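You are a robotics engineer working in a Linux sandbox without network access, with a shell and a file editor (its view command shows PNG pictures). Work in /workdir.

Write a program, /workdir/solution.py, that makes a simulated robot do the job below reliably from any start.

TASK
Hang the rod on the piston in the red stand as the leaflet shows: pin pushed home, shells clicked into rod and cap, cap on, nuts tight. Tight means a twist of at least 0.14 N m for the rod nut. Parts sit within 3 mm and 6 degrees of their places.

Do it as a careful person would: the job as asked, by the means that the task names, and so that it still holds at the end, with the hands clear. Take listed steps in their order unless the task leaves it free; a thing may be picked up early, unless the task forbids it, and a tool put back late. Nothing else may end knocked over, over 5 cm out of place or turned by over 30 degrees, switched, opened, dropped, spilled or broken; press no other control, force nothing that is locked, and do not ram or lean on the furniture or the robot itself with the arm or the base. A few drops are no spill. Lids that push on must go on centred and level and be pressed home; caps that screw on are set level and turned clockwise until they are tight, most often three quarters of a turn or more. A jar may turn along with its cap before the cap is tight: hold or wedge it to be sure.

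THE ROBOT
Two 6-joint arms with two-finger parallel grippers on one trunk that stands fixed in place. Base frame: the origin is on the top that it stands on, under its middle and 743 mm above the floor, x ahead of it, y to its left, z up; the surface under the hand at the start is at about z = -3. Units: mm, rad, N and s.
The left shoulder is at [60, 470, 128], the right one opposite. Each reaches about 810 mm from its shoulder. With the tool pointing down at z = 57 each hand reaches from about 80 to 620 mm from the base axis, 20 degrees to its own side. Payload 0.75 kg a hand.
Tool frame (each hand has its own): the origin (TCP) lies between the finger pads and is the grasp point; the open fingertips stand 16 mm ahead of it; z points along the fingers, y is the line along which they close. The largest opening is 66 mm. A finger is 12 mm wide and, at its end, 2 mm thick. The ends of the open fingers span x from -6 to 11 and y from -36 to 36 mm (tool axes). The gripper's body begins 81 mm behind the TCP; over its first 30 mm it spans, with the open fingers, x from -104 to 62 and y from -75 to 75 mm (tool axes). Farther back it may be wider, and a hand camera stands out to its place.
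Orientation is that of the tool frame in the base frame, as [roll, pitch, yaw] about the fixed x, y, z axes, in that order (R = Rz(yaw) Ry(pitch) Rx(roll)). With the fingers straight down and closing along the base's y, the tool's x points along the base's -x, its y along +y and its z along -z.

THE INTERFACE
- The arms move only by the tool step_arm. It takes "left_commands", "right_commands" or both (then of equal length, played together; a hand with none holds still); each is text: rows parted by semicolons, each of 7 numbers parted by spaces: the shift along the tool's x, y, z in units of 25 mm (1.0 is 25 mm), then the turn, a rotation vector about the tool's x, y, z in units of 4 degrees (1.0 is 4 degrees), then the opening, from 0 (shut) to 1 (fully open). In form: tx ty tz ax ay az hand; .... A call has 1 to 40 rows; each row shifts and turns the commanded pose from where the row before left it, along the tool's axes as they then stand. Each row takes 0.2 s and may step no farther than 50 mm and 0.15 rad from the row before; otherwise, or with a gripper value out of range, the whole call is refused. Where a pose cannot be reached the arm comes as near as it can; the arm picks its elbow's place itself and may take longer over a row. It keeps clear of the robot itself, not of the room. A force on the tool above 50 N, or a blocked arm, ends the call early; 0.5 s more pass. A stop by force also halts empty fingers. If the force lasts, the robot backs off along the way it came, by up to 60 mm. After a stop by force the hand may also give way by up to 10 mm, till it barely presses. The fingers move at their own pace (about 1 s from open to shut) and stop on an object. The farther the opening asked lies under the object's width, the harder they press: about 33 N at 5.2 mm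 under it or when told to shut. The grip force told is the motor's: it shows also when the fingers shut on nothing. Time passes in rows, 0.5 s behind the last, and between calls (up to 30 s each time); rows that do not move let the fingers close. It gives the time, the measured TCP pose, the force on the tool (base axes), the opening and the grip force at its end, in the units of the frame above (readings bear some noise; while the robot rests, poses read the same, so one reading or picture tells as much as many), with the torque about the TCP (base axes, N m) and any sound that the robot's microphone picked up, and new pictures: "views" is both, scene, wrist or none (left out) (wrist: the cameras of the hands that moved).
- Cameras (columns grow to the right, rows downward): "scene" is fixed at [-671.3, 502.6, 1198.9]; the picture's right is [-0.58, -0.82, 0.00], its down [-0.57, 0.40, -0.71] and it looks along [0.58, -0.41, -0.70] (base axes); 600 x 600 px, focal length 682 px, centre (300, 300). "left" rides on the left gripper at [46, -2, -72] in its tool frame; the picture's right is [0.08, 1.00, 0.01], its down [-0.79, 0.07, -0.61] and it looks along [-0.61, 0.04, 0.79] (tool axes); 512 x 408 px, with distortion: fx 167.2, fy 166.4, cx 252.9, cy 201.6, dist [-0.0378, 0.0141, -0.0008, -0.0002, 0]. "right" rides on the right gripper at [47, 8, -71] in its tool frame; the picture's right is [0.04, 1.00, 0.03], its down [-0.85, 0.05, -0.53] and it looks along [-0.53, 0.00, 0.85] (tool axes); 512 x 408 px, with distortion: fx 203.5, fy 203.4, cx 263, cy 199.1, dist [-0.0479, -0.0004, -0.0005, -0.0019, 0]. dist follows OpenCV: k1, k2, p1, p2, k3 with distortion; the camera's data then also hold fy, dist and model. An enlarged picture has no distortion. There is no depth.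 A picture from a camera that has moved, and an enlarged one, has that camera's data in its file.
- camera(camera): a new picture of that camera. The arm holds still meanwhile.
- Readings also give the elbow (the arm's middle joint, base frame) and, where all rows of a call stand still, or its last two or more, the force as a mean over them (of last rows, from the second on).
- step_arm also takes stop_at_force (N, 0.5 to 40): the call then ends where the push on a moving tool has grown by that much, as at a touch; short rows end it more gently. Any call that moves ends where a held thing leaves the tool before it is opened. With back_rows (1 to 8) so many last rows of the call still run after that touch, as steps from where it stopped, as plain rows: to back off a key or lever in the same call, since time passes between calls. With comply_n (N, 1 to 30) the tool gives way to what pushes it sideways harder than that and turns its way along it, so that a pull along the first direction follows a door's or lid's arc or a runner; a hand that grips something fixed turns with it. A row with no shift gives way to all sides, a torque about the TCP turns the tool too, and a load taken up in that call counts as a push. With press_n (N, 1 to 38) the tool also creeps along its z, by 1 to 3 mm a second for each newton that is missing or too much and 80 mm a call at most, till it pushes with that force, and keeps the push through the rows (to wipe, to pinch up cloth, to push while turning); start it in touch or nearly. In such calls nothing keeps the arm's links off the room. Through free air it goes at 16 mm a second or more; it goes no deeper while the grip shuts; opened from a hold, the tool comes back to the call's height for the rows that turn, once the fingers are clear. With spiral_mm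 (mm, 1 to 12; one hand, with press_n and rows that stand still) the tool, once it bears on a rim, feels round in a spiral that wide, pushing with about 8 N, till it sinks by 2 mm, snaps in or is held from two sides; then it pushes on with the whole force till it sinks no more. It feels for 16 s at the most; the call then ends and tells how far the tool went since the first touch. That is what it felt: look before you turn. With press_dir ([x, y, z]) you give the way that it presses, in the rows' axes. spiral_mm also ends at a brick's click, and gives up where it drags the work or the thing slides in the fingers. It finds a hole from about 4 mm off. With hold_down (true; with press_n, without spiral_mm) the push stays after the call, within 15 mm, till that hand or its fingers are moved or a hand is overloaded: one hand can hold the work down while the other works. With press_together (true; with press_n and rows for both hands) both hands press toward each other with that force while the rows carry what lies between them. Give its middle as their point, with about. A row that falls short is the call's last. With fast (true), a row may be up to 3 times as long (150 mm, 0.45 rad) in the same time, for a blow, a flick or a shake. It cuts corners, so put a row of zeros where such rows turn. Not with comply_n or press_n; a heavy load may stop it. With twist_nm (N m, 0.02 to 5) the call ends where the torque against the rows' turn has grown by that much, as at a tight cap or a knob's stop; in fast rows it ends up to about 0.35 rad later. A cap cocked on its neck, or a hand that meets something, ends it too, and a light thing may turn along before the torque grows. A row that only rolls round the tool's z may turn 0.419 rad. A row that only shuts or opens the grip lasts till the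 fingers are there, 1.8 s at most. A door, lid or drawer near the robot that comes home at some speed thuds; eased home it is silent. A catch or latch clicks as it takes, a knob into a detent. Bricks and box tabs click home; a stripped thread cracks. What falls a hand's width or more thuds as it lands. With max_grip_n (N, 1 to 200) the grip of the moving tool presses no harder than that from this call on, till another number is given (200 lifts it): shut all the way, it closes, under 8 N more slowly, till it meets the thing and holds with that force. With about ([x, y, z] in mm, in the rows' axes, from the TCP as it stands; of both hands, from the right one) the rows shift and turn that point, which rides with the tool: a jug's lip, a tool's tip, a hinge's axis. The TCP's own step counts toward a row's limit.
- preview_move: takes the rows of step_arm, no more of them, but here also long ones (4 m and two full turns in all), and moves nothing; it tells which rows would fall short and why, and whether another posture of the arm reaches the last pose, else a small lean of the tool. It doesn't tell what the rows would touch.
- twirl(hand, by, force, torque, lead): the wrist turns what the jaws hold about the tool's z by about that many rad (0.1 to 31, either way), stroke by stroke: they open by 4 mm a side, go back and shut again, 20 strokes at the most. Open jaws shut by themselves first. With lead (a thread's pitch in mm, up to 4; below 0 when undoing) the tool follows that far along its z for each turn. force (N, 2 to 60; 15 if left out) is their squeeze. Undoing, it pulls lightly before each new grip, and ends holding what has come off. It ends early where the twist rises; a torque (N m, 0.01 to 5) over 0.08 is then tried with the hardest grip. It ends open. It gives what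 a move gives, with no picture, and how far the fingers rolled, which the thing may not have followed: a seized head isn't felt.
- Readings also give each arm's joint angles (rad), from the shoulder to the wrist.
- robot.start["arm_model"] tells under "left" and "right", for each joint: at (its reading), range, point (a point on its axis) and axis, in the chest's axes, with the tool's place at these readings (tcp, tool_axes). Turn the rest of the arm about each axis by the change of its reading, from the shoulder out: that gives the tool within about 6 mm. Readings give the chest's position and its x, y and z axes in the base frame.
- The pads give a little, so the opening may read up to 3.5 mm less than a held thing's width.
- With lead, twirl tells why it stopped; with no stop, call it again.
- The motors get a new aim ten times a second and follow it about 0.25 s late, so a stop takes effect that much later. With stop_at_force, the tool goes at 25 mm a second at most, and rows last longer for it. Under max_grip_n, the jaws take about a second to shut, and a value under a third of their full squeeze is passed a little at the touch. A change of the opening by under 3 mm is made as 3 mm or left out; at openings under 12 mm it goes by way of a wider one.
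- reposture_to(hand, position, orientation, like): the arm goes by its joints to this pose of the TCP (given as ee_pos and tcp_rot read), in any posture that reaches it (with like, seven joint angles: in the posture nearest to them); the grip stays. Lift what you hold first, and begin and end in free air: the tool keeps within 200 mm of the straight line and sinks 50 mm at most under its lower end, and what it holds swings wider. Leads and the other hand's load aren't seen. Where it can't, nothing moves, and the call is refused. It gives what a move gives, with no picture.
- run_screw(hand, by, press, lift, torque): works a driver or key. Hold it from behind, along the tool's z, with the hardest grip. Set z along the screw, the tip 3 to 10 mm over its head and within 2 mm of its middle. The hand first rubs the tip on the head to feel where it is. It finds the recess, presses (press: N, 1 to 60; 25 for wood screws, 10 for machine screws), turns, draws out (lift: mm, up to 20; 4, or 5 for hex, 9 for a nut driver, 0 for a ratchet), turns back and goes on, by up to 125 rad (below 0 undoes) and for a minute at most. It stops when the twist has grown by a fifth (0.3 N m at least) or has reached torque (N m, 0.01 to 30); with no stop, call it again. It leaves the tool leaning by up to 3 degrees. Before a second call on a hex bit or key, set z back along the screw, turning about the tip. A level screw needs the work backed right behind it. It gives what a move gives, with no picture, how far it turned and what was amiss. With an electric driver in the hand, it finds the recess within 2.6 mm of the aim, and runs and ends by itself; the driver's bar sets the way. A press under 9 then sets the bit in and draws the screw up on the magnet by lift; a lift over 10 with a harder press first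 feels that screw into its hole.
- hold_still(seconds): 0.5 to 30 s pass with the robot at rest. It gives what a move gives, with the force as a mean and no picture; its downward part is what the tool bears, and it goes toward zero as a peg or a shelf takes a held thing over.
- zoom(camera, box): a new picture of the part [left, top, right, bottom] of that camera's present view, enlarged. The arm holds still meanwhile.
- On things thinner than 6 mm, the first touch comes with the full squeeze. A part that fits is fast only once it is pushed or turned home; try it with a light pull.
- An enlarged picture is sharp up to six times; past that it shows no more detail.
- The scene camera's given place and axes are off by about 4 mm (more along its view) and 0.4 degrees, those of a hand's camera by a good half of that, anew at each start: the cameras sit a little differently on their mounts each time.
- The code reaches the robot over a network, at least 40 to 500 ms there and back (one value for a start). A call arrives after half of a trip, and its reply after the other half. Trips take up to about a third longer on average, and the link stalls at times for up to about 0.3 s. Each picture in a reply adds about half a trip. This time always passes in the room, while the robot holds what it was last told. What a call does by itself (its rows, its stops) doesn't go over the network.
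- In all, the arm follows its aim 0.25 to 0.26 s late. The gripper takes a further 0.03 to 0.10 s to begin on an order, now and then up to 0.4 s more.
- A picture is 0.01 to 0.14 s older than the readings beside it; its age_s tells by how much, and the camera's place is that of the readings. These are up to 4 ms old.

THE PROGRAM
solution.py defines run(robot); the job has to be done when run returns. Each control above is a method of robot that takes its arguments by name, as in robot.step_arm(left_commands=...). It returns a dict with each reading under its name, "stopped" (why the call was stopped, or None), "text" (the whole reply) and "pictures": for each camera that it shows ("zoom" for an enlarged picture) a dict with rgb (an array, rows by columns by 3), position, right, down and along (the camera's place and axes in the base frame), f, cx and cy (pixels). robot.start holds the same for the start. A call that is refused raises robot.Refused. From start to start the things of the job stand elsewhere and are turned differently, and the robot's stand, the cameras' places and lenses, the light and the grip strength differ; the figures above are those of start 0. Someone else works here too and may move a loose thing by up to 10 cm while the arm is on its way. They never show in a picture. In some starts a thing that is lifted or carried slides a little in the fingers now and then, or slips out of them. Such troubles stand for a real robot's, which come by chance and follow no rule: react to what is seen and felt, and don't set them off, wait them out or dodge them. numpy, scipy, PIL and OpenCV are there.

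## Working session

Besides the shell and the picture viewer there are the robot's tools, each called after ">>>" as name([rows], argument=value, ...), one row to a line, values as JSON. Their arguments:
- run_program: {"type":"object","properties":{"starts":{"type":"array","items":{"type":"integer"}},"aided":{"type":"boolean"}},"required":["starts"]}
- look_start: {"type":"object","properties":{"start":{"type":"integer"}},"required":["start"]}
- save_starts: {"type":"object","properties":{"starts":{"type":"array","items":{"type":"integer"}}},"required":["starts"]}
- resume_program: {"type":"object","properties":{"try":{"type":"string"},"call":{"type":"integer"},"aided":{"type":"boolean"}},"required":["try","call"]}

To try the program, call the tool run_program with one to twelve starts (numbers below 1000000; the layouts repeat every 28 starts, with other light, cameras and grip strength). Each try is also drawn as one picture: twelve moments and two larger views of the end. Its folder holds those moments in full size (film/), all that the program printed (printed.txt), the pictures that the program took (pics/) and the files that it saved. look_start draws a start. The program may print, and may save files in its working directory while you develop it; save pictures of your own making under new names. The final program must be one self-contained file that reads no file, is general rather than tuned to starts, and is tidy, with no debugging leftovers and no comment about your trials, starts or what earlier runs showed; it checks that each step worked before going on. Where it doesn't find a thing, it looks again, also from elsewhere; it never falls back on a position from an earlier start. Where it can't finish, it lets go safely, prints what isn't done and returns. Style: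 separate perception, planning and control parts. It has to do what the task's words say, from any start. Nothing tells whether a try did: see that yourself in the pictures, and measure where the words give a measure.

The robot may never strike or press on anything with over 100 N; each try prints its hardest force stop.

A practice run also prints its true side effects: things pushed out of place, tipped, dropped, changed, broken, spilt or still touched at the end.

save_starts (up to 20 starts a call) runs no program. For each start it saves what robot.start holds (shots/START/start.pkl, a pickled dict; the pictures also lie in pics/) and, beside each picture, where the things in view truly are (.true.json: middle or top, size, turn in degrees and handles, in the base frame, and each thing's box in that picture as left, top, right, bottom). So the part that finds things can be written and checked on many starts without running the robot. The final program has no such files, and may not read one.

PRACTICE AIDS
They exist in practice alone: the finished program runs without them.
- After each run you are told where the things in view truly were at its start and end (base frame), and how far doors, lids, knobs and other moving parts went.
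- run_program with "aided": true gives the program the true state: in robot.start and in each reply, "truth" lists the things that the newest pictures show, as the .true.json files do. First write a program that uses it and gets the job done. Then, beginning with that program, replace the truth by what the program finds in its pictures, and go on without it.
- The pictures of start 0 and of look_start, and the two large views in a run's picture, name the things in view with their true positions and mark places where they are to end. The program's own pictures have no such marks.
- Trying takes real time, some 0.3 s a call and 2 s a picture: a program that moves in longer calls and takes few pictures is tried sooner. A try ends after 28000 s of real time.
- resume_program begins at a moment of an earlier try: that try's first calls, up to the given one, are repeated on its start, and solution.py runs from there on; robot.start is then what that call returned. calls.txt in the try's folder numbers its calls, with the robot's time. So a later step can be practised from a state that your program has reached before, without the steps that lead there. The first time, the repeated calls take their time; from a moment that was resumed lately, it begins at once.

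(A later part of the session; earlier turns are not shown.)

```bash
cd /workdir; cat src/36_job.py
```

```text
class Job:
    """The leaflet's steps."""

    TRIES = 9
    PIN_FORCE, SHELL_FORCE = 19, 43  # N at the most, in a steady push
    SHOVES = range(26, 41, 2)  # N, for a tight pin
    # How far a base may have moved since it was last seen: shifts and turns.
    PLAY = {'piston': (0.5, 0.5, 0.1, 0.003, 0.003, 0.02), 'rod': (0.3, 0.3, 0.2, 0.01, 0.01, 0.02),
            'cap': (1.5, 1.5, 0.5, 0.01, 0.01, 0.03)}

    def __init__(self, robot):
        self.cell = Cell(robot)
        self.kit, self.hands = self.cell.kit, Handler(self.cell)
        self.planner, self.scout, self.runner = self.hands.planner, self.hands.scout, NutRunner(self.hands)
        self.facing = None  # the pose in which the piston is to stand

    def steps(self):
        """What has to come about, in order, and the call that does it."""
        kit = self.kit
        return [('bench mapped', self.cell.calibrate),
                ('parts found', self.take_stock),
                ("piston's bore within reach", self.turn_piston),
                ('rod in the piston', self.hang_rod),
                ('pin started', self.start_pin),
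                ('pin pushed home', self.drive_pin),
                ('shell clicked into the rod', lambda: self.fit_shell(0, kit.rod, kit.big_end())),
                ('shell clicked into the cap', lambda: self.fit_shell(1, kit.cap, np.eye(4))),
                ('cap on', self.put_cap),
                ('first nut on', lambda: self.start_nut(0)),
                ('second nut on', lambda: self.start_nut(1)),
                *[(f'{which} nut {state}', lambda index=index: self.tighten_nut(index))
                  for state in ('run down', 'tight') for index, which in enumerate(('first', 'second'))],
                ('rod set straight', self.straighten),
                ('pin checked', self.check_pin)]

    def attempt(self, step):
        """Carries out a step. After trouble the hands get clear, and it is begun anew."""
        self.cell.link.clicked = False
        for count in range(1, self.TRIES + 1):
            try:
                return step()
            except Exception as trouble:  # whatever it was, the hands have to get clear
                print(f'Trouble: {trouble}.')
                self.recover(put_away=count % 3 == 0)
        raise Failed('a step keeps failing')

    def recover(self, put_away):
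        for arm in sorted(self.cell.arms, key=lambda arm: bool(arm.held)):
            arm.shunned.append(arm.goal)
            with contextlib.suppress(Failed):
                self.hands.get_clear(arm)
                if arm.held and put_away:
                    self.hands.put_away(arm)

    def withdraw(self):
        """Takes both hands well clear of the work."""
        for arm in self.cell.arms * 2:
            with contextlib.suppress(Failed):
                self.cell.travel(arm, arm.home, None)

    def take_stock(self):
        """Finds the parts, then measures the stand and the kit's size from three sides."""
        cell, stand, views = self.cell, self.kit.stand, []
        self.scout.take_stock()
        for arm in cell.arms:
            if cell.face(arm, [stand], stand.middle(), 220, 0.8):
                views.append(cell.picture(arm, stand.corners()))
        views.append(cell.picture(None, stand.corners()))
        for doubt in (3, 0.5):
            fit = measure(stand, views, stand.T, doubt * np.array([1, 1, 0.5, 0.001, 0.001, 0.01, 0.005]), 0.5)
            stand.found(fit.T @ shift(stand.shape.middle * (1 - fit.size)))
            self.kit.piston.found(stand.T)
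            self.kit.resize(self.kit.size * fit.size)
        self.scout.find_circlip()
        costs = [self.pin_cost(self.kit.piston.T @ twin) for twin in stand.twins]
        self.facing = self.kit.piston.T @ stand.twins[int(costs[0] > costs[1] + 10)]

    def present(self, part, goal, point):
        """Brings a part to where its way in begins, with the other hand looking on at a point.

        Returns the arm, and that way as seen from the part's base.
        """
        move, base = self.hands.fetch(part, goal), goal.bases[0]
        self.cell.face(self.cell.other(move.arm), [part, base], point, avoid=move.path @ move.grasp.T)
        return move.arm, inv(base.T) @ move.path

    def measure_base(self, base, points, arm=None):
        """Takes views of some points of a base, and sets them right on it."""
        views = self.cell.pictures(apply(base.T, points), arm)
        if base is self.kit.piston:
            views = Fit(self.kit.stand.shape, views, self.kit.stand.T, np.repeat([0.1, 0.001], 3), 1.).views
        fit = measure(base, views, base.T, self.PLAY[base.name], 0.5 if base is self.kit.piston else 1., (0, 0, 0))
        base.found(fit.T)
        return fit.views

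    def align(self, arm, base, points, doubt):
        """Measures how the held part stands to the base that it goes into."""
        part, views = arm.held, self.measure_base(base, points, arm)
        spread = doubt * np.repeat([1, min(part.extent / 2400, 0.025)], 3)
        arm.carry(part, measure(part, views, part.T, spread, 0.15, apply(inv(arm.hold), TIP)).T)

    def insert(self, arm, base, points, T, nose, stroke, force, short=5, guided=False):
        """Lines the held part up a stroke away from pose T in its base's frame, and pushes it there.

        If it stays so many mm short, it has caught: it is drawn back and lined up anew, later a little to one side.
        """
        for spread in (0, 0, 0.4, 0.6):
            aside = spread * unit(np.cross(stroke, self.planner.random.standard_normal(3)))
            arm.hover(shift(-stroke) @ base.T @ T, nose, unit(stroke))
            self.align(arm, base, points, 0.7)
            arm.hover(shift(aside - stroke) @ base.T @ T, nose, unit(stroke))
            if arm.feed(shift(aside) @ base.T @ T, nose, unit(stroke), force, guided) < short:
                return
            arm.relax()
            arm.slide(arm.trail.pop(), 5)
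        raise Failed(f'the {arm.held.name} catches on the {base.name}')

    def inspect(self, part, base, points, spread=(1, 1, 1, 0.03, 0.03, 0.03)):
        """Measures how a part that has been let go sits on its base."""
        part.found(part.T, base)
        self.cell.expose(part, apply(base.T, points).mean(0))
        views = self.measure_base(base, points)
        part.found(measure(part, views, base.T @ part.seat, spread, 0.15, (0, 0, 0)).T, base)

    def sits(self, part, T, length, angle):
        """Whether a part is out of the hands and within so many mm and degrees of pose T."""
        self.cell.things()
        limits = np.r_[np.broadcast_to(length, 3), np.broadcast_to(angle, 3) * DEG]
        return not self.cell.holder(part) and bool(np.all(np.abs(part.offset(T)) < limits))

    def turn_piston(self):
        """Turns the piston in its stand, stroke by stroke, if the pin could not be brought in as it stood.

        Shutting the fingers turns it by some degrees, so it is measured anew in each grip.
        """
        piston, hands = self.kit.piston, self.hands

        def remaining():
            return untwist(inv(piston.T) @ self.facing)[5]

        self.scout.make_sure(piston)
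        for _ in range(14):
            if abs(remaining()) < 2.5 * DEG:
                return
            plan = self.planner.swivel(piston, remaining() + 6 * DEG * np.sign(remaining()))
            require(plan, 'no hand can turn the piston')
            _, arm, grasp, path, _ = plan[0]
            hands.approach(piston, plan[0])
            hands.close_on(arm, piston, piston.T, grasp)
            piston.found(hands.sight(arm, piston, lying_spread(piston.T, 1, 0.1)))
            hold, angle = inv(piston.T) @ arm.pose(), min(remaining(), untwist(inv(path[0]) @ path[-1])[5], key=abs)
            for step in np.linspace(0, angle, len(path))[1:]:
                arm.slide(piston.T @ turn(2, step) @ hold, 3)
            piston.found(self.facing @ turn(2, angle - remaining()))
            hands.let_go(arm, Planner.STANDOFF)
            piston.found(hands.sight(arm, piston, lying_spread(piston.T, 1, 0.05)))
            self.measure_base(piston, corners((-50, -50, 10), (50, 50, 70)), arm)
        raise Failed('the piston does not turn')

    def hang_rod(self):
        kit, k = self.kit, self.kit.size
        rod, piston, nose = kit.rod, kit.piston, np.zeros(3)
        whole, lower = corners((-40, -60, 25), (40, 60, 270)), corners((-35, -40, 25), (35, 40, 200))
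        self.scout.make_sure(piston)
        self.scout.make_sure(rod, kit.bore())
        if not self.sits(rod, kit.bore(), 1.5, 4):
            goal = from_above(kit.bore(), 95 * k, [piston, kit.stand])
            arm, way = self.present(rod, goal, apply(kit.bore(), 50 * EZ))
            self.align(arm, piston, whole, 2)
            past_jaws = inv(piston.T) @ self.facing @ raised(way[-1], 35 * k)
            self.insert(arm, piston, whole, past_jaws, nose, -49 * k * EZ, 4)
            self.insert(arm, piston, lower, raised(way[-1], -2.5), nose, -34.5 * k * EZ, 8)
            self.hands.let_go(arm, 90)
            self.inspect(rod, piston, lower)
        require(self.sits(rod, kit.bore(), 1.5, 4), "the rod's eye is not in line with the piston's bore")

    def pin_goal(self):
        """The pin's way until it has passed half the rod's eye."""
        kit = self.kit
        return Goal([kit.bore() @ shift((depth - BOSS_FACE - PIN_HALF) * kit.size * EX) for depth in (-4, 10, 30)],
                    [kit.piston, kit.stand, kit.rod])

    def pin_pushes(self):
        """The (cost, tool pose) in which the shut fingers' corner bears on the rim of the pin's end."""
        k = self.kit.size
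        return [(abs(lean - 45) / 20 + abs(roll) / 100, self.kit.bore() @ shift(-PIN_HALF * k * EX) @ turn(0, roll * DEG)
                 @ frame(leaning(1, -lean), side * EY, -7 * k * EZ) @ shift(-TIP + 5 * side * EX))
                for roll in range(-75, 76, 15) for side in (1, -1) for lean in np.array([22, 30, 40, 50]) + 5 * side]

    def pin_cost(self, T):
        """How hard it would be to fit the pin if the piston had pose T."""
        kit = self.kit
        with self.cell.supposing(kit.piston, T), self.cell.supposing(kit.rod, kit.bore()):
            push = self.planner.poke(self.pin_pushes(), -36 * kit.size * T[:3, 0], 0, self.pin_goal().bases)
            return self.planner.put_cost(kit.pin, self.pin_goal()) + total(push)

    def pin_is_started(self):
        return self.sits(self.kit.pin, self.kit.bore(), (52 * self.kit.size, 3, 3), 10)

    def pin_shortfall(self):
        """Measures how many mm the pin has yet to go."""
        pin, piston = self.kit.pin, self.kit.piston
        pin.found(self.kit.bore() @ shift(pin.offset(self.kit.bore())[0] * EX))
        tail = pin.offset(piston.T)[0] - PIN_HALF * pin.size
        self.inspect(pin, piston, corners((tail - 10, -35, 12), (0, 35, 70)), (2.5, 0.3, 0.3, 0.001, 0.01, 0.01))
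        return -pin.offset(self.kit.bore())[0]

    def start_pin(self):
        kit = self.kit
        pin, piston, scene = kit.pin, kit.piston, corners((-100, -30, 17), (10, 30, 67))
        self.scout.make_sure(piston)
        self.scout.make_sure(pin, self.pin_goal().path[-1], kit.bore())
        if not self.pin_is_started():
            arm, way = self.present(pin, self.pin_goal(), apply(kit.bore(), -40 * EX))
            inward, nose = piston.T[:3, 0], PIN_HALF * kit.size * way[-1][0, :3]
            self.align(arm, piston, scene, 2)
            self.insert(arm, piston, scene, way[1], nose, 14 * kit.size * inward, 14, 7, True)
            missing = arm.feed(piston.T @ way[2], nose, inward, self.PIN_FORCE, guided=True)
            for force in self.SHOVES:
                if missing > 12:
                    missing = arm.shove(piston.T @ way[2] @ inv(arm.hold), inward, force)
            self.hands.let_go(arm)
            self.pin_shortfall()
        require(self.pin_is_started(), 'the pin is not in the bore')

    def drive_pin(self):
        """Pushes the pin on until the circlip stops it."""
        self.start_pin()
        kit = self.kit
        pin, bore, inward = kit.pin, kit.bore(), kit.bore()[:3, 0]
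        way = (pin.offset(bore)[0] - 4) * inward
        arm, start, end = self.hands.reach_for(self.pin_pushes(), way, 0, [pin, *self.pin_goal().bases])
        arm.slide(start, 5)
        arm.settle(start, loose=inward)
        arm.push(shift(-1.5 * inward) @ end, inward, self.PIN_FORCE)
        tight = arm.effort + 4 > self.PIN_FORCE
        missing = arm.push(shift(3 * inward) @ end, inward, min(arm.effort + 6, self.PIN_FORCE)) - 3
        for force in self.SHOVES:
            if tight:
                missing = arm.shove(end, inward, force)
                tight = missing > 2
        pin.found(shift(-max(missing, 0) * inward) @ bore)
        arm.relax()
        arm.slide(backed(start, 15))
        require(self.pin_shortfall() < 1.5, 'the pin does not go home')

    def check_pin(self):
        kit = self.kit
        self.cell.look_at([kit.pin, kit.piston], apply(kit.bore(), -PIN_HALF * kit.size * EX))
        if kit.piston.lost or kit.pin.lost or self.pin_shortfall() > 1.5:
            self.drive_pin()

    def choose(self, parts, index, goals):
        """Of two like parts, gives each to the goal that it can reach more easily."""
        if index == 0 and not any(part.lost or part.base or self.cell.holder(part) for part in parts):
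            parts[:] = min(itertools.permutations(parts), key=lambda order: sum(
                min(total(self.planner.delivery(*pair)), 2 * Planner.FAIR) for pair in zip(order, goals)))
        self.scout.make_sure(parts[index], goals[index].path[-1])
        return parts[index]

    def shell_goals(self):
        kit = self.kit
        return [from_above(kit.rod.T @ kit.big_end(), 62, [kit.rod]), from_above(kit.cap.T, 40, [kit.cap])]

    def shell_cost(self):
        """How hard it is to set a shell into the cap where that lies."""
        return self.planner.put_cost(self.kit.shells[1], self.shell_goals()[1]) if self.kit.cap.T[2, 2] > 0.95 else np.inf

    def fit_shell(self, index, base, seat):
        kit, link = self.kit, self.cell.link
        scene = apply(seat, corners((-15, -40, -35), (15, 40, 33)))
        for part in (kit.rod, kit.cap):
            self.scout.make_sure(part)
        if base is kit.cap and not self.cell.holder(kit.shells[1]):
            self.hands.arrange(base, self.shell_cost)
        shell = self.choose(kit.shells, index, self.shell_goals())

        def sits(length, angle):
            return self.sits(shell, base.T @ seat, *((2.5, 7) if link.clicked else (length, angle)))

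        if not sits((10, 4, 6), (50, 20, 20)):
            self.lay_shell(shell, self.shell_goals()[index], scene)
        shell.found(shell.T, base)
        for remedy, limits in ((self.centre_shell, ((1.8, 4, 6), (50, 6, 6))), (self.level_shell, (6, (4, 9, 9)))):
            if not sits(*limits):
                remedy(shell, base.T @ seat)
                self.inspect(shell, base, scene, (1, 1, 1, 0.08, 0.03, 0.03))
        require(sits((1.8, 2, 3), 6), f'the shell lies askew in the {base.name}')
        if not link.clicked:
            self.press_shell(shell, base.T @ seat)
            self.inspect(shell, base, scene, (0.5, 0.5, 0.5, 0.02, 0.005, 0.005))
        require(sits((2.5, 2.5, 0.4), 6), f'the shell has not clicked into the {base.name}')

    def lay_shell(self, shell, goal, scene):
        """Lowers a shell as far as the fingertips can go, and lets it sink into its seat."""
        base, radius = goal.bases[0], SHELL_RADIUS * shell.size
        arm, way = self.present(shell, goal, goal.path[-1][:3, 3])
        self.cell.link.clicked = False
        self.align(arm, base, np.vstack([scene, way[0][:3, 3]]), 2)
        _, y, z = apply(inv(arm.hold), TIP + np.outer(np.linspace(-5, 5, 11), EX)).T
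        height = max(np.max(-z - np.sqrt(np.maximum(radius ** 2 - y ** 2, 0))), 0) + 0.5
        self.insert(arm, base, scene, raised(way[-1], height), -radius * EZ, (height - 20) * EZ, 3, 3)
        self.hands.let_go(arm, 60)
        shell.found(base.T @ way[-1])
        self.inspect(shell, base, scene, (1, 1, 1, 0.08, 0.03, 0.03))

    def centre_shell(self, shell, T):
        """Brings a shell between the faces of its seat, which has pose T, by shutting the fingers on those."""
        poses = [(abs(lean) / 10, T @ frame(leaning(0, lean), side * EX, -26 * shell.size * EZ) @ shift(-TIP))
                 for side in (1, -1) for lean in (0, 20, -20)]
        arm, _, end = self.hands.reach_for(poses, 40 * EZ, 50, [shell.base])
        arm.slide(end, 5)
        arm.settle(end)
        arm.set_fingers(18 * shell.size)
        arm.set_fingers(35)
        arm.slide(backed(arm.pose(), 60))
        shell.found(T @ turn(0, shell.offset(T)[3]))

    def level_shell(self, shell, T):
        """Pushes a shell's raised end down until it is flush with its seat, which has pose T."""
        roll = shell.offset(T)[3]
        flush = np.sign(roll) * (10.9 * np.cos(roll) + 11.4) * shell.size * EY
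        poses = [(abs(lean) / 5, T @ frame(leaning(1, lean), side * EX, flush) @ shift(-TIP))
                 for side in (1, -1) for lean in (0, 8, -8)]
        arm, _, end = self.hands.reach_for(poses, 35 * EZ, 13 * shell.size, [shell.base])
        above = raised(end, 4 + 22 * abs(np.sin(roll)))
        arm.slide(above, 5)
        arm.settle(above)
        arm.push(end, -EZ, 6)
        arm.relax()
        arm.slide(raised(arm.pose(), 45))
        shell.found(T)

    def press_shell(self, shell, T):
        poses = [(abs(lean) / 10, T @ frame(leaning(0, lean), side * EX, leaning(0, lean) * 20.1 * shell.size) @ shift(-TIP))
                 for side in (1, -1) for lean in (0, 10, -10)]
        arm, _, end = self.hands.reach_for(poses, 30 * EZ, 6, [shell.base])
        arm.slide(raised(end, 5), 5)
        arm.settle(raised(end, 5))
        arm.push(raised(end, -4), -EZ, self.SHELL_FORCE, guided=True,
                 done=lambda: self.cell.link.clicked or arm.force > self.SHELL_FORCE)
        arm.relax()
        arm.slide(backed(arm.pose(), 60))

    def put_cap(self):
        kit = self.kit
        cap, rod, nose = kit.cap, kit.rod, np.zeros(3)
        seat, studs = kit.big_end() @ turn(0, np.pi), (STUD_TOP - ROD_LENGTH) * kit.size
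        scene = apply(kit.big_end(), corners((-15, -42, -25), (15, 42, 70)))
        self.scout.make_sure(rod)
        self.scout.make_sure(cap, rod.T @ seat)
        if not self.sits(cap, rod.T @ seat, 1.5, 4):
            arm, way = self.present(cap, from_above(rod.T @ seat, studs + 10, [rod]), apply(rod.T @ seat, -studs * EZ))
            self.align(arm, rod, scene, 2)
            self.insert(arm, rod, scene, raised(way[-1], -2.5), nose, -(studs + 4.5) * EZ, 10)
            self.hands.let_go(arm, 50)
            self.inspect(cap, rod, scene)
        require(self.sits(cap, rod.T @ seat, 1.5, 4), 'the cap does not sit on the rod')
        cap.found(cap.T, rod)

    def nut_goal(self, side):
        """A nut's way onto its stud, with as much of a first turn as a hand can give it there."""
        kit = self.kit
        top = kit.rod.T @ kit.stud(side)
        goals = [Goal([raised(top, 10), *(screwed(top, angle) for angle in np.linspace(0, spin, 4))], [kit.rod, kit.cap])
                 for spin in (2.1, 0.5)]
        return goals[int(self.planner.put_cost(kit.nuts[0], goals[0]) > Planner.FAIR)]

    def start_nut(self, index):
        """Sets a nut on its stud and gives it the first turn."""
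        kit, rod, nose = self.kit, self.kit.rod, np.zeros(3)
        self.scout.make_sure(rod)
        goals, thread = [self.nut_goal(side) for side in (-1, 1)], kit.stud(2 * index - 1, STUD_TOP - 5)
        nut = self.choose(kit.nuts, index, goals)
        if not self.sits(nut, rod.T @ thread, (3, 3, 7), (15, 15, 180)):
            arm, way = self.present(nut, goals[index], goals[index].path[1][:3, 3])
            scene = apply(way[1], corners((-25, -25, -43), (25, 25, 24)))
            self.align(arm, rod, scene, 2)
            self.insert(arm, rod, scene, raised(way[1], -5), nose, -7 * EZ, 6, 6)
            self.align(arm, rod, scene, 0.7)
            self.cell.things()
            require(norm(nut.offset(rod.T @ way[1])[:2]) < 1.1, 'the nut does not go onto its stud')
            self.runner.stroke(arm, nut, arm.pose() @ arm.hold, STUD_TOP - ROD_LENGTH - LUG_HEIGHT)
            self.runner.look(arm, nut)
        require(self.sits(nut, rod.T @ thread, (3, 3, 7), (15, 15, 180)), 'the nut is not on its stud')
        nut.found(nut.T, rod)

    def tighten_nut(self, index):
        self.start_nut(index)
        self.runner.tighten(self.kit.nuts[index])

    def straighten(self):
        """Turns the rod and the piston back, as tightening the nuts has turned them in the stand."""
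        rod, piston = self.kit.rod, self.kit.piston
        upright = self.facing @ shift(BORE_HEIGHT * rod.size * EZ)
        for part in (piston, rod):
            self.scout.make_sure(part)
        if not self.sits(rod, upright, 3, (4, 4, 2.5)):
            grasps = all_round(rod, fitting_grasps(rod))
            arm, _, end = self.hands.reach_for([(grasp.cost, rod.T @ grasp.T) for grasp in grasps], 75 * EZ, 52, [rod])
            rod.found(self.hands.close_on(arm, rod, rod.T, grasps[0]._replace(T=inv(rod.T) @ end)))
            hold, angle = inv(arm.pose()) @ rod.T, rod.offset(upright)[5]
            T = upright @ turn(2, -angle - np.sign(angle) * DEG) @ inv(upright) @ arm.pose()
            arm.slide(T, 3)
            arm.settle(T)
            rod.found(arm.pose() @ hold)
            self.hands.let_go(arm, 90)
            self.inspect(rod, piston, corners((-35, -40, 25), (35, 40, 200)))
        require(self.sits(rod, upright, 3, 4), 'the rod does not stand straight')


def run(robot):
    job = Job(robot)
    steps = job.steps()
    try:
        while steps:
            job.attempt(steps[0][1])
            steps.pop(0)
    except Failed as trouble:
        job.recover(put_away=True)
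        print(f"Gave up, as {trouble}. Not done: {', '.join(name for name, _ in steps)}.")
    job.withdraw()
```

```bash
cd /workdir; cat src/31_hand.py src/11_shapes.py; ls runs | tail -30
```

```text
class Arm(Servo):
    """An arm that moves its tool to true poses, and what it holds."""

    def __init__(self, link, hand):
        super().__init__(link, hand)
        self.lens = View(link.readings['pictures'][hand])
        self.cal = Calibration(self.kin, inv(self.kin.fk(self.q)) @ self.lens.told)
        self.home = np.array([0, -0.35, 1.45, 0, 1.85, 0])
        self.goal = self.home  # where it was last sent
        self.held, self.grasp, self.hold = None, None, None  # hold: the held part's pose in the tool's frame
        self.trail = []  # the poses through which the held part can be drawn back

    def pose(self):
        return self.cal.tool(self.q)

    def camera(self):
        return self.pose() @ self.cal.seat()

    def line(self, T, step):
        """Joint readings along the straight way to a pose, in steps of so many mm."""
        start, bend = self.pose(), np.sign(self.q[4] + self.cal.error(self.q)[4])
        length, angle = gap(start, T)
        count = int(max(length, angle * 150) / step) + 1
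        path = [self.cal.reading(between(start, T, (i + 1) / count), bend, 0.01) for i in range(count)]
        if any(q is None for q in path) or np.abs(np.diff([self.q, *path], axis=0)).max() > 0.6:
            raise Failed(f'the {self.hand} arm cannot move straight there')
        return path

    def slide(self, T, step=8):
        self.follow(self.line(T, step))

    def settle(self, T, point=TIP, loose=EZ, tolerance=0.35, tries=9):
        """Nudges the arm until a point of the tool is where pose T has it; the loose direction matters less."""
        last = np.inf
        for attempt in range(tries):
            now = self.pose()
            error, angle = apply(T, point) - apply(now, point), gap(now, T)[1]
            held_up, last = norm(error) > max(0.85 * last, 3), norm(error)
            if held_up or max(norm(error - 0.6 * loose * (error @ loose)) / tolerance, angle / 0.01) < 1 + attempt / 8:
                return
            move = np.zeros(6) if angle < 0.008 else self.line(T, 1000)[-1] - self.q
            move[3:] *= abs(move[3:]) > 0.003
            J = self.kin.jacobian(self.q + self.cal.error(self.q), point)[:3]
            move[:3] = np.linalg.solve(J[:, :3], error - J[:, 3:] @ move[3:])
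            move[:3] *= abs(move[:3]) * norm(J[:, :3].T) > tolerance / 2
            self.follow([self.q + move], rest=0)

    def push(self, T, direction, force, point=TIP, guided=False, done=lambda: False):
        """Feeds the tool along a direction toward pose T, as long as this force brings it on.

        It steers for its line, unless it is guided by what it pushes. Returns how many mm are
        still missing. The arm is left pressing.
        """
        def error():
            return apply(T, point) - apply(self.pose(), point)

        stalls, steer = 0, np.zeros(3)
        for _ in range(70):
            missing = error() @ direction
            if missing < 0.4 or stalls == 2 or done():
                break
            advance = min(missing, 2. if self.effort else 3.)
            aim = shift((advance - missing) * direction) @ T
            if guided and self.effort:
                aim = between(aim, shift(advance * direction) @ self.pose(), 0.4)
            else:
                steer = np.clip(0.9 * steer + 0.35 * (error() - missing * direction), -2, 2)
            lead = self.give(self.q, direction, point)
            spring = self.kin.jacobian(self.q, point)[:3] @ lead
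            softness, swerve = spring @ direction, norm(np.cross(spring, direction)) + 0.01
            commands = self.commands(self.line(shift(steer) @ aim, 2.1))
            self.send([command + self.effort * lead for command in commands], rest=int(self.effort > 0))
            gained = missing - error() @ direction
            if gained > advance + 1.5:
                self.effort = max(self.effort - (gained - advance) / softness / 2, 0)
            elif gained < 0.4 * advance:
                stalls += self.effort >= force and gained < 0.3
                more = min(0.4 * self.effort + 1.5, max(missing, 5) / softness, 2.5 / swerve)
                self.effort = min(self.effort + more, force)
        return error() @ direction

    def shove(self, T, direction, force, point=TIP):
        """Pushes toward pose T for a moment, harder than the arm may do for long. Returns how many mm are missing."""
        def missing():
            return (apply(T, point) - apply(self.pose(), point)) @ direction

        self.relax()
        self.settle(shift(-(missing() + (0 if self.held else 2)) * direction) @ T, point, direction, 0.8, 3)
        command = self.commands(self.line(shift(min(8 - missing(), 0) * direction) @ T, 1000))[-1]
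        with contextlib.suppress(Failed):
            self.send([command + self.give(self.q, force * (direction - 0.05 * EZ), point)], rest=4)
        self.relax()
        return missing()

    def relax(self):
        """Stops pressing."""
        self.effort = 0.
        self.send(np.linspace(self.command, self.q - self.sag(self.q), 4)[1:])

    def set_fingers(self, width):
        opening = float(np.clip(width / MAX_WIDTH, 0, 1))
        if opening != self.opening:
            self.opening = opening
            self.send([], rest=3)

    def carry(self, part, T=None):
        """Notes that the fingers hold a part that has pose T, or nothing."""
        self.held, self.hold = part, part and inv(self.pose()) @ T
        self.load = (part.weight, apply(self.hold, part.balance)) if part else (0., np.zeros(3))

    def feels(self, grasp):
        """Whether the shut fingers stand as far apart as a grasp needs."""
        return max(grasp.width - 3.5, 0.3 * grasp.width) < self.width < grasp.width + 0.6

    def hover(self, T, nose, direction):
        """Moves the held part to pose T, most exactly at its nose and across a direction."""
        self.trail = self.trail or [self.pose()]
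        if gap(self.pose() @ self.hold, T)[0] > 2:
            self.slide(T @ inv(self.hold), 5)
        self.settle(T @ inv(self.hold), apply(self.hold, nose), direction)

    def feed(self, T, nose, direction, force, guided=False):
        """Pushes the held part toward pose T. Returns how many mm are missing."""
        self.trail.append(self.pose())
        return self.push(T @ inv(self.hold), direction, force, apply(self.hold, nose), guided)
def arc(radius, start=0, end=360, centre=(0, 0)):
    """Points on a circle between two angles in degrees."""
    n = int(abs(end - start) / (15 if radius < 15 else 7.5))
    angles = np.linspace(start, end, n + 1)[:n if abs(end - start) == 360 else None] * DEG
    return list(radius * np.column_stack([np.cos(angles), np.sin(angles)]) + centre)


def hexagon(radius, centre=(0, 0)):
    return arc(radius, centre=centre)[2::4]


def oblong(u0, u1, v0, v1):
    return [(u0, v0), (u1, v0), (u1, v1), (u0, v1)]


def corners(low, high):
    return np.array(list(itertools.product(*zip(low, high))), float)


def mirrored(half):
    """An outline made of one half and its mirror image."""
    return half + [(-u, v) for u, v in half[::-1] if abs(u) > 1e-6]


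def edge_points(a, b, left, right):
    """Rows of (point, direction, the normals of both faces) along an edge."""
    n = int(norm(b - a) / 2.017) + 1
    rows = np.tile([a, unit(b - a), left, right], (n, 1, 1))
    rows[:, 0] += np.outer((np.arange(n) + 0.5) / n, b - a)
    return rows


class Prism:
    """An outline with holes, drawn out along the x (0), y (1) or z (2) axis."""

    def __init__(self, axis, span, *loops):
        self.axes = np.roll(np.eye(3), -1 - axis, axis=0)
        loops = [np.array(loop, float) for loop in loops]
        self.low, self.high = np.r_[loops[0].min(0), min(span)], np.r_[loops[0].max(0), max(span)]
        inside = np.zeros(((self.high - self.low)[1::-1] * 4).astype(int) + 6, np.uint8)
        cv2.fillPoly(inside, [np.round((loop - self.low[:2]) * 4 + 2).astype(np.int32) for loop in loops], 1)
        self.inside = grow(inside, -2)
        edges = []
        for i, loop in enumerate(loops):
            if (cv2.contourArea(loop.astype(np.float32), True) > 0) != (i == 0):
                loop = loop[::-1]
            below, above = (np.column_stack([loop, np.full(len(loop), z)]) for z in sorted(span))
            sides = unit(np.cross(below - np.roll(below, 1, axis=0), EZ))
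            for j in range(len(loop)):
                edges += [edge_points(below[j - 1], below[j], sides[j], -EZ),
                          edge_points(above[j - 1], above[j], sides[j], EZ),
                          edge_points(below[j - 1], above[j - 1], sides[j - 1], sides[j])]
        self.edges = np.concatenate(edges) @ self.axes

    def blocks(self, points, eye):
        """Which points this solid hides from the eye."""
        points, eye = points @ self.axes.T, self.axes @ eye
        sight = eye - points + 1e-9
        ends = np.stack([self.low + 0.2 - points, self.high - 0.2 - points]) / sight
        enter, leave = np.maximum(ends.min(0).max(1), 0), np.minimum(ends.max(0).min(1), 1)
        hit = enter < leave
        t = np.linspace(enter[hit], leave[hit], 24)[..., None]
        cells = ((points[hit, :2] + t * sight[hit, :2] - self.low[:2]) * 4 + 2.5).astype(int)
        hit[hit] = self.inside[cells[..., 1], cells[..., 0]].any(0)
        return hit


class Hull:
    """The convex solid round some points."""

    def __init__(self, points):
        hull = ConvexHull(points)
        self.planes = hull.equations
        normals = self.planes[:, :3]
        self.edges = np.concatenate([
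            edge_points(*hull.points[np.delete(hull.simplices[i], k)], normals[i], normals[j])
            for (i, k), j in np.ndenumerate(hull.neighbors) if i < j and normals[i] @ normals[j] < 0.9999])

    def blocks(self, points, eye):
        near, far = (p @ self.planes[:, :3].T + self.planes[:, 3] + 0.2 for p in (points, eye))
        t = near / (near - far + 1e-9)
        return np.where(near > far, t, 0).max(1, initial=0) < np.where(near > far, 1, t).min(1, initial=1)


class Shape:
    """Solids that make up one body."""

    def __init__(self, *solids, size=1.):
        self.solids, self.size = solids, size
        self.edges = np.concatenate([s.edges for s in solids])
        self.edges[:, 0] *= size
        self.crease = np.sum(self.edges[:, 2] * self.edges[:, 3], axis=1) < 0.8
        self.boxes = size * np.array([[s.edges[:, 0].min(0), s.edges[:, 0].max(0)] for s in solids])
        self.low, self.high = self.boxes[:, 0].min(0), self.boxes[:, 1].max(0)
        self.corners = corners(self.low, self.high)
        self.middle = (self.low + self.high) / 2

    def blocks(self, points, eye):
        return np.any([s.blocks(points / self.size, eye / self.size) for s in self.solids], axis=0)

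    def holds(self, points):
        """Which points lie inside."""
        return np.all([self.blocks(points, 1000 * side * axis) for side in (1, -1) for axis in np.eye(3)], axis=0)

    def facing(self, eye):
        """The creases that are turned toward the eye, and the outline that it sees."""
        facing = np.einsum('nij,nj->ni', self.edges[:, 2:], eye - self.edges[:, 0]) > 0
        return self.edges[np.where(self.crease, facing.any(1), facing[:, 0] != facing[:, 1])]

    def seen(self, view, T, most=400):
        """The edge points and their directions that a view shows of this body at pose T."""
        eye = apply(inv(T), view.T[:3, 3])
        edges = self.facing(eye)
        edges = edges[view.holds(view.project(apply(T, edges[:, 0])), 3)]
        edges = edges[::len(edges) // (2 * most) + 1]
        edges = edges[~self.blocks(edges[:, 0], eye)]
        edges = edges[~view.hidden(apply(T, edges[:, 0]), self)]
        return edges[:, 0], edges[:, 1]
048_start180
049_start197
049_start201
049_start203
049_start205
049_start206
049_start207
049_start208
049_start209
049_start210
049_start211
049_start212
049_start216
052_start208
052_start3
052_start80
053_start208
054_start208
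055_start224
055_start226
055_start227
055_start228
055_start232
055_start236
055_start241
055_start242
055_start243
055_start245
055_start246
055_start248
```

```bash
cd /workdir; cat dev/e11.py dev/build.sh dev/t31.py dev/sub.py; cat dev/kin0.py | head -60
```

```text
from dbg import *
def hooks():
    lib.print=lambda *a:None
    wrap_(Job,'align',lambda j,r,n,a,b,*x,**k:log('align',a.held.name,'in',b.name,tw(inv(b.T)@a.pose()@a.hold),'w',a.width))
    wrap_(Job,'inspect',lambda j,r,n,p,b,*x,**k:log('inspect',p.name,'in',b.name,tw(p.seat)))
    wrap_(Handler,'close_on',lambda h,r,n,a,p,T,g:log('grip',p.name,a.hand,'dw',float(a.width-g.width)))
    wrap_(Handler,'relocate',lambda h,r,n,p,plan:log('RELOCATED',p.name,p.middle()))
    wrap_(Scout,'make_sure',lambda h,r,n,p,*a:n and log('REFOUND',p.name,p.middle(),p.T[2,:3]))
    wrap_(NutRunner,'look',lambda s,r,n,a,p:log('nutlook h',float(s.height(p)),'yaw',float(np.arctan2(p.seat[1,0],p.seat[0,0])/DEG%60),'rod',s.kit.rod.offset(s.kit.bore())[3:]*57.3))
    Q=[]
    wrap_(NutRunner,'turn',lambda s,r,n,a,p,*x,**k:Q.append('%d/%.1f'%(100*r,a.width) if len(p)==1 else '%d'%(100*r)))
    wrap_(NutRunner,'stroke',lambda s,r,n,*a:(log('stroke peak',float(r),*Q),Q.clear()))
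    f=Job.recover
    def recover(j,*a,**k): err();rel();return f(j,*a,**k)
    Job.recover=recover
    for cls,name in ((Search,'candidates'),(Scout,'size_up'),(Cell,'calibrate')):
        def quiet(*a,_f=getattr(cls,name),**k):
            S['quiet']+=1
            try: return _f(*a,**k)
            finally: S['quiet']-=1
        setattr(cls,name,quiet)
def run(robot):
    robot=begin(robot);hooks();done=0
    if robot.start['t']>0:
        o,name=resume(robot);done=int(name);j=Job.__new__(Job);j.cell=o.cell;j.facing=o.facing;j.kit=o.kit;j.hands=Handler(j.cell);j.planner,j.scout,j.runner=j.hands.planner,j.hands.scout,NutRunner(j.hands)
    else: j=Job(robot);S['cell']=j.cell
    try:
        if robot.start['t']==0: j.attempt(j.cell.calibrate);j.cell.truth=S.get('all');save(j,'0')
        for i,(name,f) in list(enumerate(j.steps()[1:],1))[done:globals().get('LAST')]:
            j.attempt(f);j.cell.bench.views=[];rel();log('DONE',name);save(j,str(i))
    except Failed: j.recover(True);log('GAVE UP')
    except Exception: err();log('CRASH')
    try: j.withdraw();log('END')
    except Exception: err();log('CRASH')
#!/bin/bash
# usage: build.sh [experiment.py]  -> dev/lib.py (all of src) and solution.py (lib + optional experiment)
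cd /workdir; python3 - "$@" <<'P'
import glob,sys
t='\n\n\n'.join(open(f).read().strip('\n') for f in sorted(glob.glob('src/*.py')))+'\n'
open('dev/lib.py','w').write(t)
if len(sys.argv)>1: t='import sys;sys.path.insert(0,"/workdir/dev")\nfrom lib import *\n'+''.join(open(f).read() for f in sys.argv[1:])
open('solution.py','w').write(t)
P
from dbg import *
def job(r,ck):
    o=pickle.load(open(f'/workdir/runs/{r}/ck_{ck}.pkl','rb'))[0];j=Job.__new__(Job);j.cell=o.cell;j.facing=o.facing;j.kit=o.kit;j.hands=Handler(j.cell);j.planner,j.scout,j.runner=j.hands.planner,j.hands.scout,NutRunner(j.hands);return j
def guard(s,q): h,l,f=s.body(q,False);return [round(block_distances(s.guarded,b).min()) for b in(h,l[:-2],f)]
if __name__=='__main__':
    j=job('044_start96',8);c=j.cell;nut=min(j.kit.nuts,key=lambda n:abs(n.T[1,3]))
    for a in c.arms:
        for m in j.planner.takes(a,nut,all_round(nut,fitting_grasps(nut)+lifting_grasps(nut)))[:7]:
            T=nut.T@m.grasp.T;s=c.space(a,[nut],alone=True).gripping(m.grasp.width+2*m.grasp.spare);q=a.cal.reading(T,np.sign(m.q[4]));print(a.hand,'%.1f'%m.cost,T[:3,2],T[:3,1],guard(s,q),'%.0f'%s.clearance(q),(a.kin.fk(q)-T)[:2,3].round())
    for r in ('044_start101','044_start98'):
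        j=job(r,3);c=j.cell;pin=j.kit.pin;print(r)
        for a in c.arms:
            for m in j.planner.puts(a,pin,fitting_grasps(pin),j.pin_goal())[::48][:4]:
                T=m.path[0]@m.grasp.T;s=c.space(a,[pin],alone=True).gripping(m.grasp.width);print(a.hand,'%.1f'%m.cost,T[:3,2],guard(s,m.q),m.q,(a.kin.fk(m.q)-T)[:2,3].round())
def sub(f,a,b,n=1):
    f='/workdir/src/'+f if '/' not in f else f
    import glob;f=glob.glob(f+'*')[0];s=open(f).read();assert s.count(a)>=1,(f,a);assert n==0 or s.count(a)==n,(f,a,s.count(a));open(f,'w').write(s.replace(a,b))
def between(f,a,b,new):
    import glob;f=glob.glob('/workdir/src/'+f+'*')[0];s=open(f).read();i=s.index(a);j=s.index(b,i) if b else len(s);open(f,'w').write(s[:i]+new+s[j:])
import numpy as np, pickle
from scipy.spatial.transform import Rotation as Ro
def rot(ax,a):
    c,s=np.cos(a),np.sin(a)
    return np.array({0:[[1,0,0],[0,c,-s],[0,s,c]],1:[[c,0,s],[0,1,0],[-s,0,c]],2:[[c,-s,0],[s,c,0],[0,0,1]]}[ax],float)
def pose(R=np.eye(3),p=(0,0,0)):
    T=np.eye(4);T[:3,:3]=R;T[:3,3]=p;return T
def inv(T): return pose(T[:3,:3].T,-T[:3,:3].T@T[:3,3])
def unit(v): v=np.asarray(v,float);return v/np.linalg.norm(v)
def wrap(a): return (a+np.pi)%(2*np.pi)-np.pi
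def T_of(r,h): return pose(Ro.from_euler('xyz',r[h+'_tcp_rot']).as_matrix(),r[h+'_ee_pos'])
R0=np.array([[0,0,1],[0,1,0],[-1,0,0.]])
LO=np.array([-3.054,-1.815,0.035,-3.054,-1.8326,-3.054]);HI=np.array([3.054,1.2217,3.1067,3.054,2.199,3.054])
class Kin:
    def __init__(s,h):
        s.h=h;s.base=np.array([60,470 if h=='left' else -470,128.]);s.sg=np.array([-1,1,1,-1,1,-1.]) if h=='left' else np.ones(6)
    def q_of(s,r): return np.delete(r[s.h+'_joint angles'],2)*s.sg
    def chain(s,q):
        R1=rot(2,q[0]);R2=R1@rot(1,q[1]);e=s.base+R2@[59.55,0,300];R3=R2@rot(1,q[2]-np.pi/2);w=e+R3[:,0]*300
        R4=R3@rot(0,q[3]);R5=R4@rot(1,q[4]);R6=R5@rot(0,q[5])
        T=pose(R6@R0,w+R6[:,0]*199.74)
        return T,np.array([s.base,s.base,e,w,w,w]),np.array([R1[:,2],R1[:,1],R1[:,1],R3[:,0],R4[:,1],R5[:,0]])
    def fk(s,q): return s.chain(q)[0]
    def jac(s,q):
        T,P,A=s.chain(q);return np.vstack([np.cross(A,T[:3,3]-P).T,A.T])
    def ik(s,T,flip=False):
        w=T[:3,3]-199.74*T[:3,2]-s.base;a=np.hypot(59.55,300);r=np.hypot(w[0],w[1]);d=np.hypot(r,w[2])
        if d>a+300-2: return None
        q1=np.arctan2(w[1],w[0]);off=np.arctan2(59.55,300)
        q2=np.arctan2(r,w[2])-np.arccos((a*a+d*d-9e4)/(2*a*d))-off
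        q3=np.arccos((d*d-a*a-9e4)/(600*a))+off
        M=(rot(2,q1)@rot(1,q2+q3-np.pi/2)).T@T[:3,:3]@R0.T
        q5=np.arccos(np.clip(M[0,0],-1,1));q4=np.arctan2(M[1,0],-M[2,0]);q6=np.arctan2(M[0,1],M[0,2])
        if flip: q4,q5,q6=wrap(q4+np.pi),-q5,wrap(q6+np.pi)
        q=np.array([q1,q2,q3,q4,q5,q6])
        return q if np.all(q>LO+.02) and np.all(q<HI-.02) else None
def row(A,B,g):
    D=inv(A)@B
    return ' '.join('%.6f'%x for x in [*D[:3,3]/25,*np.degrees(Ro.from_matrix(D[:3,:3]).as_rotvec())/4,g])
class Rec:
    def __init__(s,robot): s.robot=robot;s.start=robot.start;s.Refused=robot.Refused;s.f=open('log.pkl','wb');s.tag='';s.put('start',{},robot.start)
    def put(s,n,k,r): pickle.dump((n,s.tag,k,r),s.f);s.f.flush()
    def __getattr__(s,n):
        def f(**k):
            r=getattr(s.robot,n)(**k);s.put(n,k,r);return r
        return f
def load(p):
    out=[]
    with open(p,'rb') as f:
        while True:
            try: out.append(pickle.load(f))
            except EOFError: return out
class Arm0:
    def __init__(s,robot,h):
        s.robot=robot;s.h=h;s.k=Kin(h);s.r=robot.start;s.C=T_of(s.r,h);s.q=s.k.ik(s.C);s.g=1
        if s.q is None: s.q=s.k.q_of(s.r)
    def play(s,qs,**k):
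        for i in range(0,len(qs),40):
            rs=[]
            for q in qs[i:i+40]:
```

```bash
cd /workdir; cat dev/dbg.py; cat src/00_head.py | sed -n 1,102p
```

```text
"""development hooks: logs, overlays, checkpoints"""
import sys,os,time,pickle,glob,functools,traceback
import lib
from lib import *
np.set_printoptions(precision=2,suppress=True,linewidth=200)
S=dict(n=0,calls=0,t=0,out=None,quiet=0,truth={})
def log(*a): print('[%d %.0fs c%.0f]'%(S['calls'],S['t'],time.process_time()),*[' '.join(str(x).split()) if isinstance(x,np.ndarray) else ('%.2f'%x if isinstance(x,float) else x) for x in a],file=S['out'] or sys.stdout)
def tw(T): return untwist(T)*[1,1,1,57.3,57.3,57.3]
def overlay(f,s=1.):
    ims=[]
    for e in f.searches:
        v=f.views[e.index];im=cv2.resize((255*(v.rgb/255.)**.7).astype(np.uint8),None,fx=s,fy=s,interpolation=cv2.INTER_CUBIC)
        for (u,w),n,o in zip((e.uv+.5)*s-.5,e.normals,getattr(e,'found',e.length*0)/np.maximum(e.length,1e-3)):
            cv2.line(im,(int((u-1.5*n[1])*16),int((w+1.5*n[0])*16)),(int((u+1.5*n[1])*16),int((w-1.5*n[0])*16)),(0,255,0) if o>.4 else (255,0,255),1,cv2.LINE_AA,4)
        ims.append(im)
    ims+=[v.rgb for i,v in enumerate(f.views) if i not in [e.index for e in f.searches]]
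    return np.hstack([cv2.resize(i,(i.shape[1]*410//i.shape[0],410),interpolation=cv2.INTER_AREA) for i in ims[:4]])
class Rec:
    def __init__(s,robot): s.robot=robot;s.start=robot.start;s.Refused=robot.Refused;s.f=open('log.pkl','wb');s.put('start',{},robot.start)
    def __getstate__(s): return {}
    def __setstate__(s,d): pass
    def put(s,n,k,r):
        pickle.dump((n,S['calls'],k,{a:b for a,b in r.items() if a!='pictures'}),s.f);s.f.flush();S['t']=r.get('t',S['t'])
        if r.get('pictures') and r.get('truth'): S['seen']=r['truth'];A=S.setdefault('all',[]);A+=[t for t in r['truth'] if not any(t['name']==o['name'] and norm(np.subtract(t['centre'],o['centre']))<5 for o in A)]
        x=[l for l in r['text'].split('\n') if not l.startswith(('left_','right_','chest','t:','picture','saved','stops so far')) and 'joints allow' not in l and l.strip()]
        if x and n not in('start','zoom','camera'): log('  >>',n,' | '.join(x)[:300])
    def __getattr__(s,n):
        def f(**k):
            S['calls']+=1;r=getattr(s.robot,n)(**k);s.put(n,k,r);return r
        return f
def wrap_(cls,name,after):
    f=getattr(cls,name)
    @functools.wraps(f)
    def g(self,*a,**k):
        c=S['calls'];r=f(self,*a,**k)
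        try: after(self,r,S['calls']-c,*a,**k)
        except Exception as e: log('logerr',name,repr(e))
        return r
    setattr(cls,name,g)
def fit_after(f,r,n,*a,**k):
    if S['quiet']: return
    S['n']+=1;who=sys._getframe(2).f_code.co_name;who=sys._getframe(3).f_code.co_name if who=='measure' else who;c=S.get('cell');nm=[p.name for p in ([c.kit.leaflet,*c.kit.fixed,*c.kit.loose] if c else []) if p.shape is f.shape]
    log('fit%d'%S['n'],who,*nm,'sc',float(f.score),[e.count for e in f.searches],f.x[:6]*[1,1,1,57.3,57.3,57.3],'sl',np.array([norm(f.slides[e.index])*e.pixel for e in f.searches]),*(['k',float(f.size)] if abs(f.size-1)>1e-3 else []))
    if S['out'] and f.views: cv2.imwrite('fit%03d.jpg'%S['n'],overlay(f)[...,::-1])
def install():
    wrap_(Fit,'__init__',fit_after)
    wrap_(Arm,'settle',lambda a,r,n,T,point=TIP,*x,**k:log('settle',a.hand,n,'err',apply(a.pose(),point)-apply(T,point),'deg',gap(a.pose(),T)[1]*57.3))
    wrap_(Arm,'push',lambda a,r,n,T,d,f,point=TIP,*x,**k:log('push',a.hand,n,'missing',float(r),'e',float(a.effort),'err',apply(a.pose(),point)-apply(T,point),'deg',gap(a.pose(),T)[1]*57.3,'F',a.link.readings[a.hand+'_wrist_force']))
    wrap_(Calibration,'learn',lambda c,r,n,m:norm(m(c.x))>7 and log('cal rejected',c.kin.hand,m(c.x)))
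    wrap_(Cell,'travel',lambda c,r,n,a,q,*x:n and log('travel',a.hand,a.q,a.pose()[:3,3].round()))
def begin(robot):
    S['out']=open('out.txt','w',buffering=1);install();return Rec(robot)
def save(obj,name):
    for v in S['cell'].bench.views: v.cache.clear()
    pickle.dump((obj,S['calls'],S['t'],S['n']),open('ck_%s.pkl'%name,'wb'));log('CHECKPOINT',name,'call',S['calls'])
def resume(robot):
    """loads the checkpoint that was saved at this moment of an earlier try"""
    for f in sorted(glob.glob('/workdir/runs/*/ck_*.key'),reverse=True):
        t,p=pickle.load(open(f,'rb'))
        if abs(t-robot.start['t'])<3 and norm(p-np.r_[robot.start['left_ee_pos'],robot.start['right_ee_pos']])<3:
            obj,S['calls'],S['t'],S['n']=pickle.load(open(f[:-3]+'pkl','rb'));c=S['cell']=getattr(obj,'cell',obj)
            log('resumed',f,t-robot.start['t']);c.link.robot=robot;c.link.readings={**c.link.readings,**robot.start};return obj,f.split('ck_')[-1][:-4]
    raise RuntimeError('no checkpoint')
_save=save
def save(obj,name):
    r=S['cell'].link.readings;pickle.dump((r['t'],np.r_[r['left_ee_pos'],r['right_ee_pos']]),open('ck_%s.key'%name,'wb'));_save(obj,name)
def truth(*names):
    for t in S.get('seen',[]):
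        if t['name'].split()[-1] in names: log('   TRUTH',t['name'],t['centre'],t['yaw'],t['tilt'],t['foot_top_z'])
def err():
    e=sys.exc_info();log('ERROR',repr(e[1])[:200],' < '.join('%s:%d'%(f.name,f.lineno) for f in traceback.extract_tb(e[2])[::-1] if f.name!='g'))
def rel():
    ps=[t for t in S.get('seen',[])+S.get('all',[]) if t['name'].endswith('piston')]
    if ps: log('   TRUTH',' '.join('%s%s y%d t%d'%(t['name'].split()[-1],(np.subtract(t['centre'],ps[0]['centre'])).astype(int),t['yaw']-ps[0]['yaw'],t['tilt']) for t in S['seen'] if t is not ps[0] and norm(np.subtract(t['centre'],ps[0]['centre'])[:2])<70))
def load(r):
    f=open(f'/workdir/runs/{r}/log.pkl','rb');L=[]
    try:
        while 1: L.append(pickle.load(f))
    except EOFError: return L
"""Hangs a connecting rod on a piston: rod, pin, shells, cap and nuts.

PERCEPTION  locates the cameras on the bench's own speckle and fits edge models of the parts.
PLANNING    holds the arms' kinematics, their calibration, clearances and the choice of grasps.
CONTROL     drives the soft joints and carries out the leaflet's steps, checking each one.

Lengths are in mm and angles in rad. Poses are 4 x 4 matrices in the base frame.
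"""
import contextlib
import copy
import itertools
from collections import namedtuple

import cv2
import numpy as np
from scipy.optimize import least_squares
from scipy.spatial import ConvexHull
from scipy.spatial.distance import cdist
from scipy.spatial.transform import Rotation

HANDS = ('left', 'right')
EX, EY, EZ = np.eye(3)
DEG = np.pi / 180
MAX_WIDTH = 66.5


class Failed(Exception):
    """A step did not work out."""


def require(condition, complaint):
    if not condition:
        raise Failed(complaint)


def rot(axis, angle):
    """Rotation matrix about the x (0), y (1) or z (2) axis."""
    c, s = np.cos(angle), np.sin(angle)
    i, j = (axis + 1) % 3, (axis + 2) % 3
    R = np.eye(3)
    R[i, i], R[i, j], R[j, i], R[j, j] = c, -s, s, c
    return R


def pose(R=None, p=(0, 0, 0)):
    T = np.eye(4)
    if R is not None:
        T[:3, :3] = R
    T[:3, 3] = p
    return T


def shift(p):
    return pose(None, p)


def turn(axis, angle):
    return pose(rot(axis, angle))


def inv(T):
    return pose(T[:3, :3].T, -T[:3, :3].T @ T[:3, 3])


def apply(T, points):
    return np.asarray(points, float) @ T[:3, :3].T + T[:3, 3]


def twist(x):
    """Pose from a shift and a rotation vector."""
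    return pose(cv2.Rodrigues(np.array(x[3:6], float))[0], x[:3])


def untwist(T):
    return np.r_[T[:3, 3], Rotation.from_matrix(T[:3, :3]).as_rotvec()]


def between(A, B, share):
    """The pose part of the way from A to B."""
    return A @ twist(untwist(inv(A) @ B) * share)


def gap(A, B):
    """Distance and angle between two poses."""
    x = untwist(inv(A) @ B)
    return norm(x[:3]), norm(x[3:])


def norm(v):
    return np.linalg.norm(v, axis=-1)


def unit(v):
    v = np.asarray(v, float)
    return v / np.maximum(norm(v), 1e-12)[..., None]


def frame(z, y, p=(0, 0, 0)):
    """Pose with the given z axis and its y axis as near to y as can be."""
    z = unit(z)
    x = unit(np.cross(y, z))
    return pose(np.column_stack([x, np.cross(z, x), z]), p)
```

```bash
cd /workdir; for s in 232 236 245 226; do echo "== $s"; cat runs/055_start$s/printed.txt | head -30; ls runs/055_start$s | tr '\n' ' '; ls runs/055_start$s/pics | wc -l; tail -2 runs/055_start$s/calls.txt | cut -c1-200; done; df -h /workdir | tail -1
```

```text
== 232
Trouble: the right arm stopped: stopped in row 23 (right hand): the held thing left the tool; the commanded pose is now the measured one.
Trouble: the rod has shifted in the fingers.
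Trouble: the rod has shifted in the fingers.
Trouble: the rod has shifted in the fingers.
Trouble: the rod has shifted in the fingers.
Trouble: the rod has shifted in the fingers.
Trouble: the rod has shifted in the fingers.
Trouble: the rod has shifted in the fingers.
Trouble: the rod has shifted in the fingers.
Gave up, as a step keeps failing. Not done: rod in the piston, pin started, pin pushed home, shell clicked into the rod, shell clicked into the cap, cap on, first nut on, second nut on, first nut run down, second nut run down, first nut tight, second nut tight, rod set straight, pin checked.
calls.txt film film.png pics printed.txt solution.py 120
135 298.6 s step_arm
136 299.8 s step_arm
== 236
Trouble: the right arm stopped: stopped in row 24 (right hand): the held thing left the tool; the commanded pose is now the measured one.
Trouble: the rod was not found.
Trouble: the rod was not found.
Trouble: the rod was not found.
Trouble: the rod was not found.
Trouble: the rod was not found.
Trouble: the rod was not found.
Trouble: the rod was not found.
Trouble: the rod was not found.
Gave up, as a step keeps failing. Not done: rod in the piston, pin started, pin pushed home, shell clicked into the rod, shell clicked into the cap, cap on, first nut on, second nut on, first nut run down, second nut run down, first nut tight, second nut tight, rod set straight, pin checked.
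calls.txt film film.png pics printed.txt solution.py 2408
1964 5309.4 s step_arm
1965 5310.8 s step_arm
== 245
Trouble: the shell is not where it should be.
Trouble: the cap is not where it should be.
Trouble: the shell is not where it should be.
Trouble: the shell was not found.
Trouble: the shell was not found.
Trouble: the shell was not found.
Trouble: the shell was not found.
Trouble: the shell was not found.
calls.txt film film.png pics printed.txt solution.py 2696
2801 5390.8 s step_arm
2802 5392.0 s step_arm
== 226
Trouble: the shell is not where it should be.
Trouble: the shell catches on the rod.
Trouble: no hand can bring the nut to its place.
Trouble: no hand can bring the nut to its place.
calls.txt film film.png pics printed.txt solution.py 866
1478 2780.1 s step_arm
1479 2781.5 s step_arm
/dev/vda        252G   37G   45G  45% /
```

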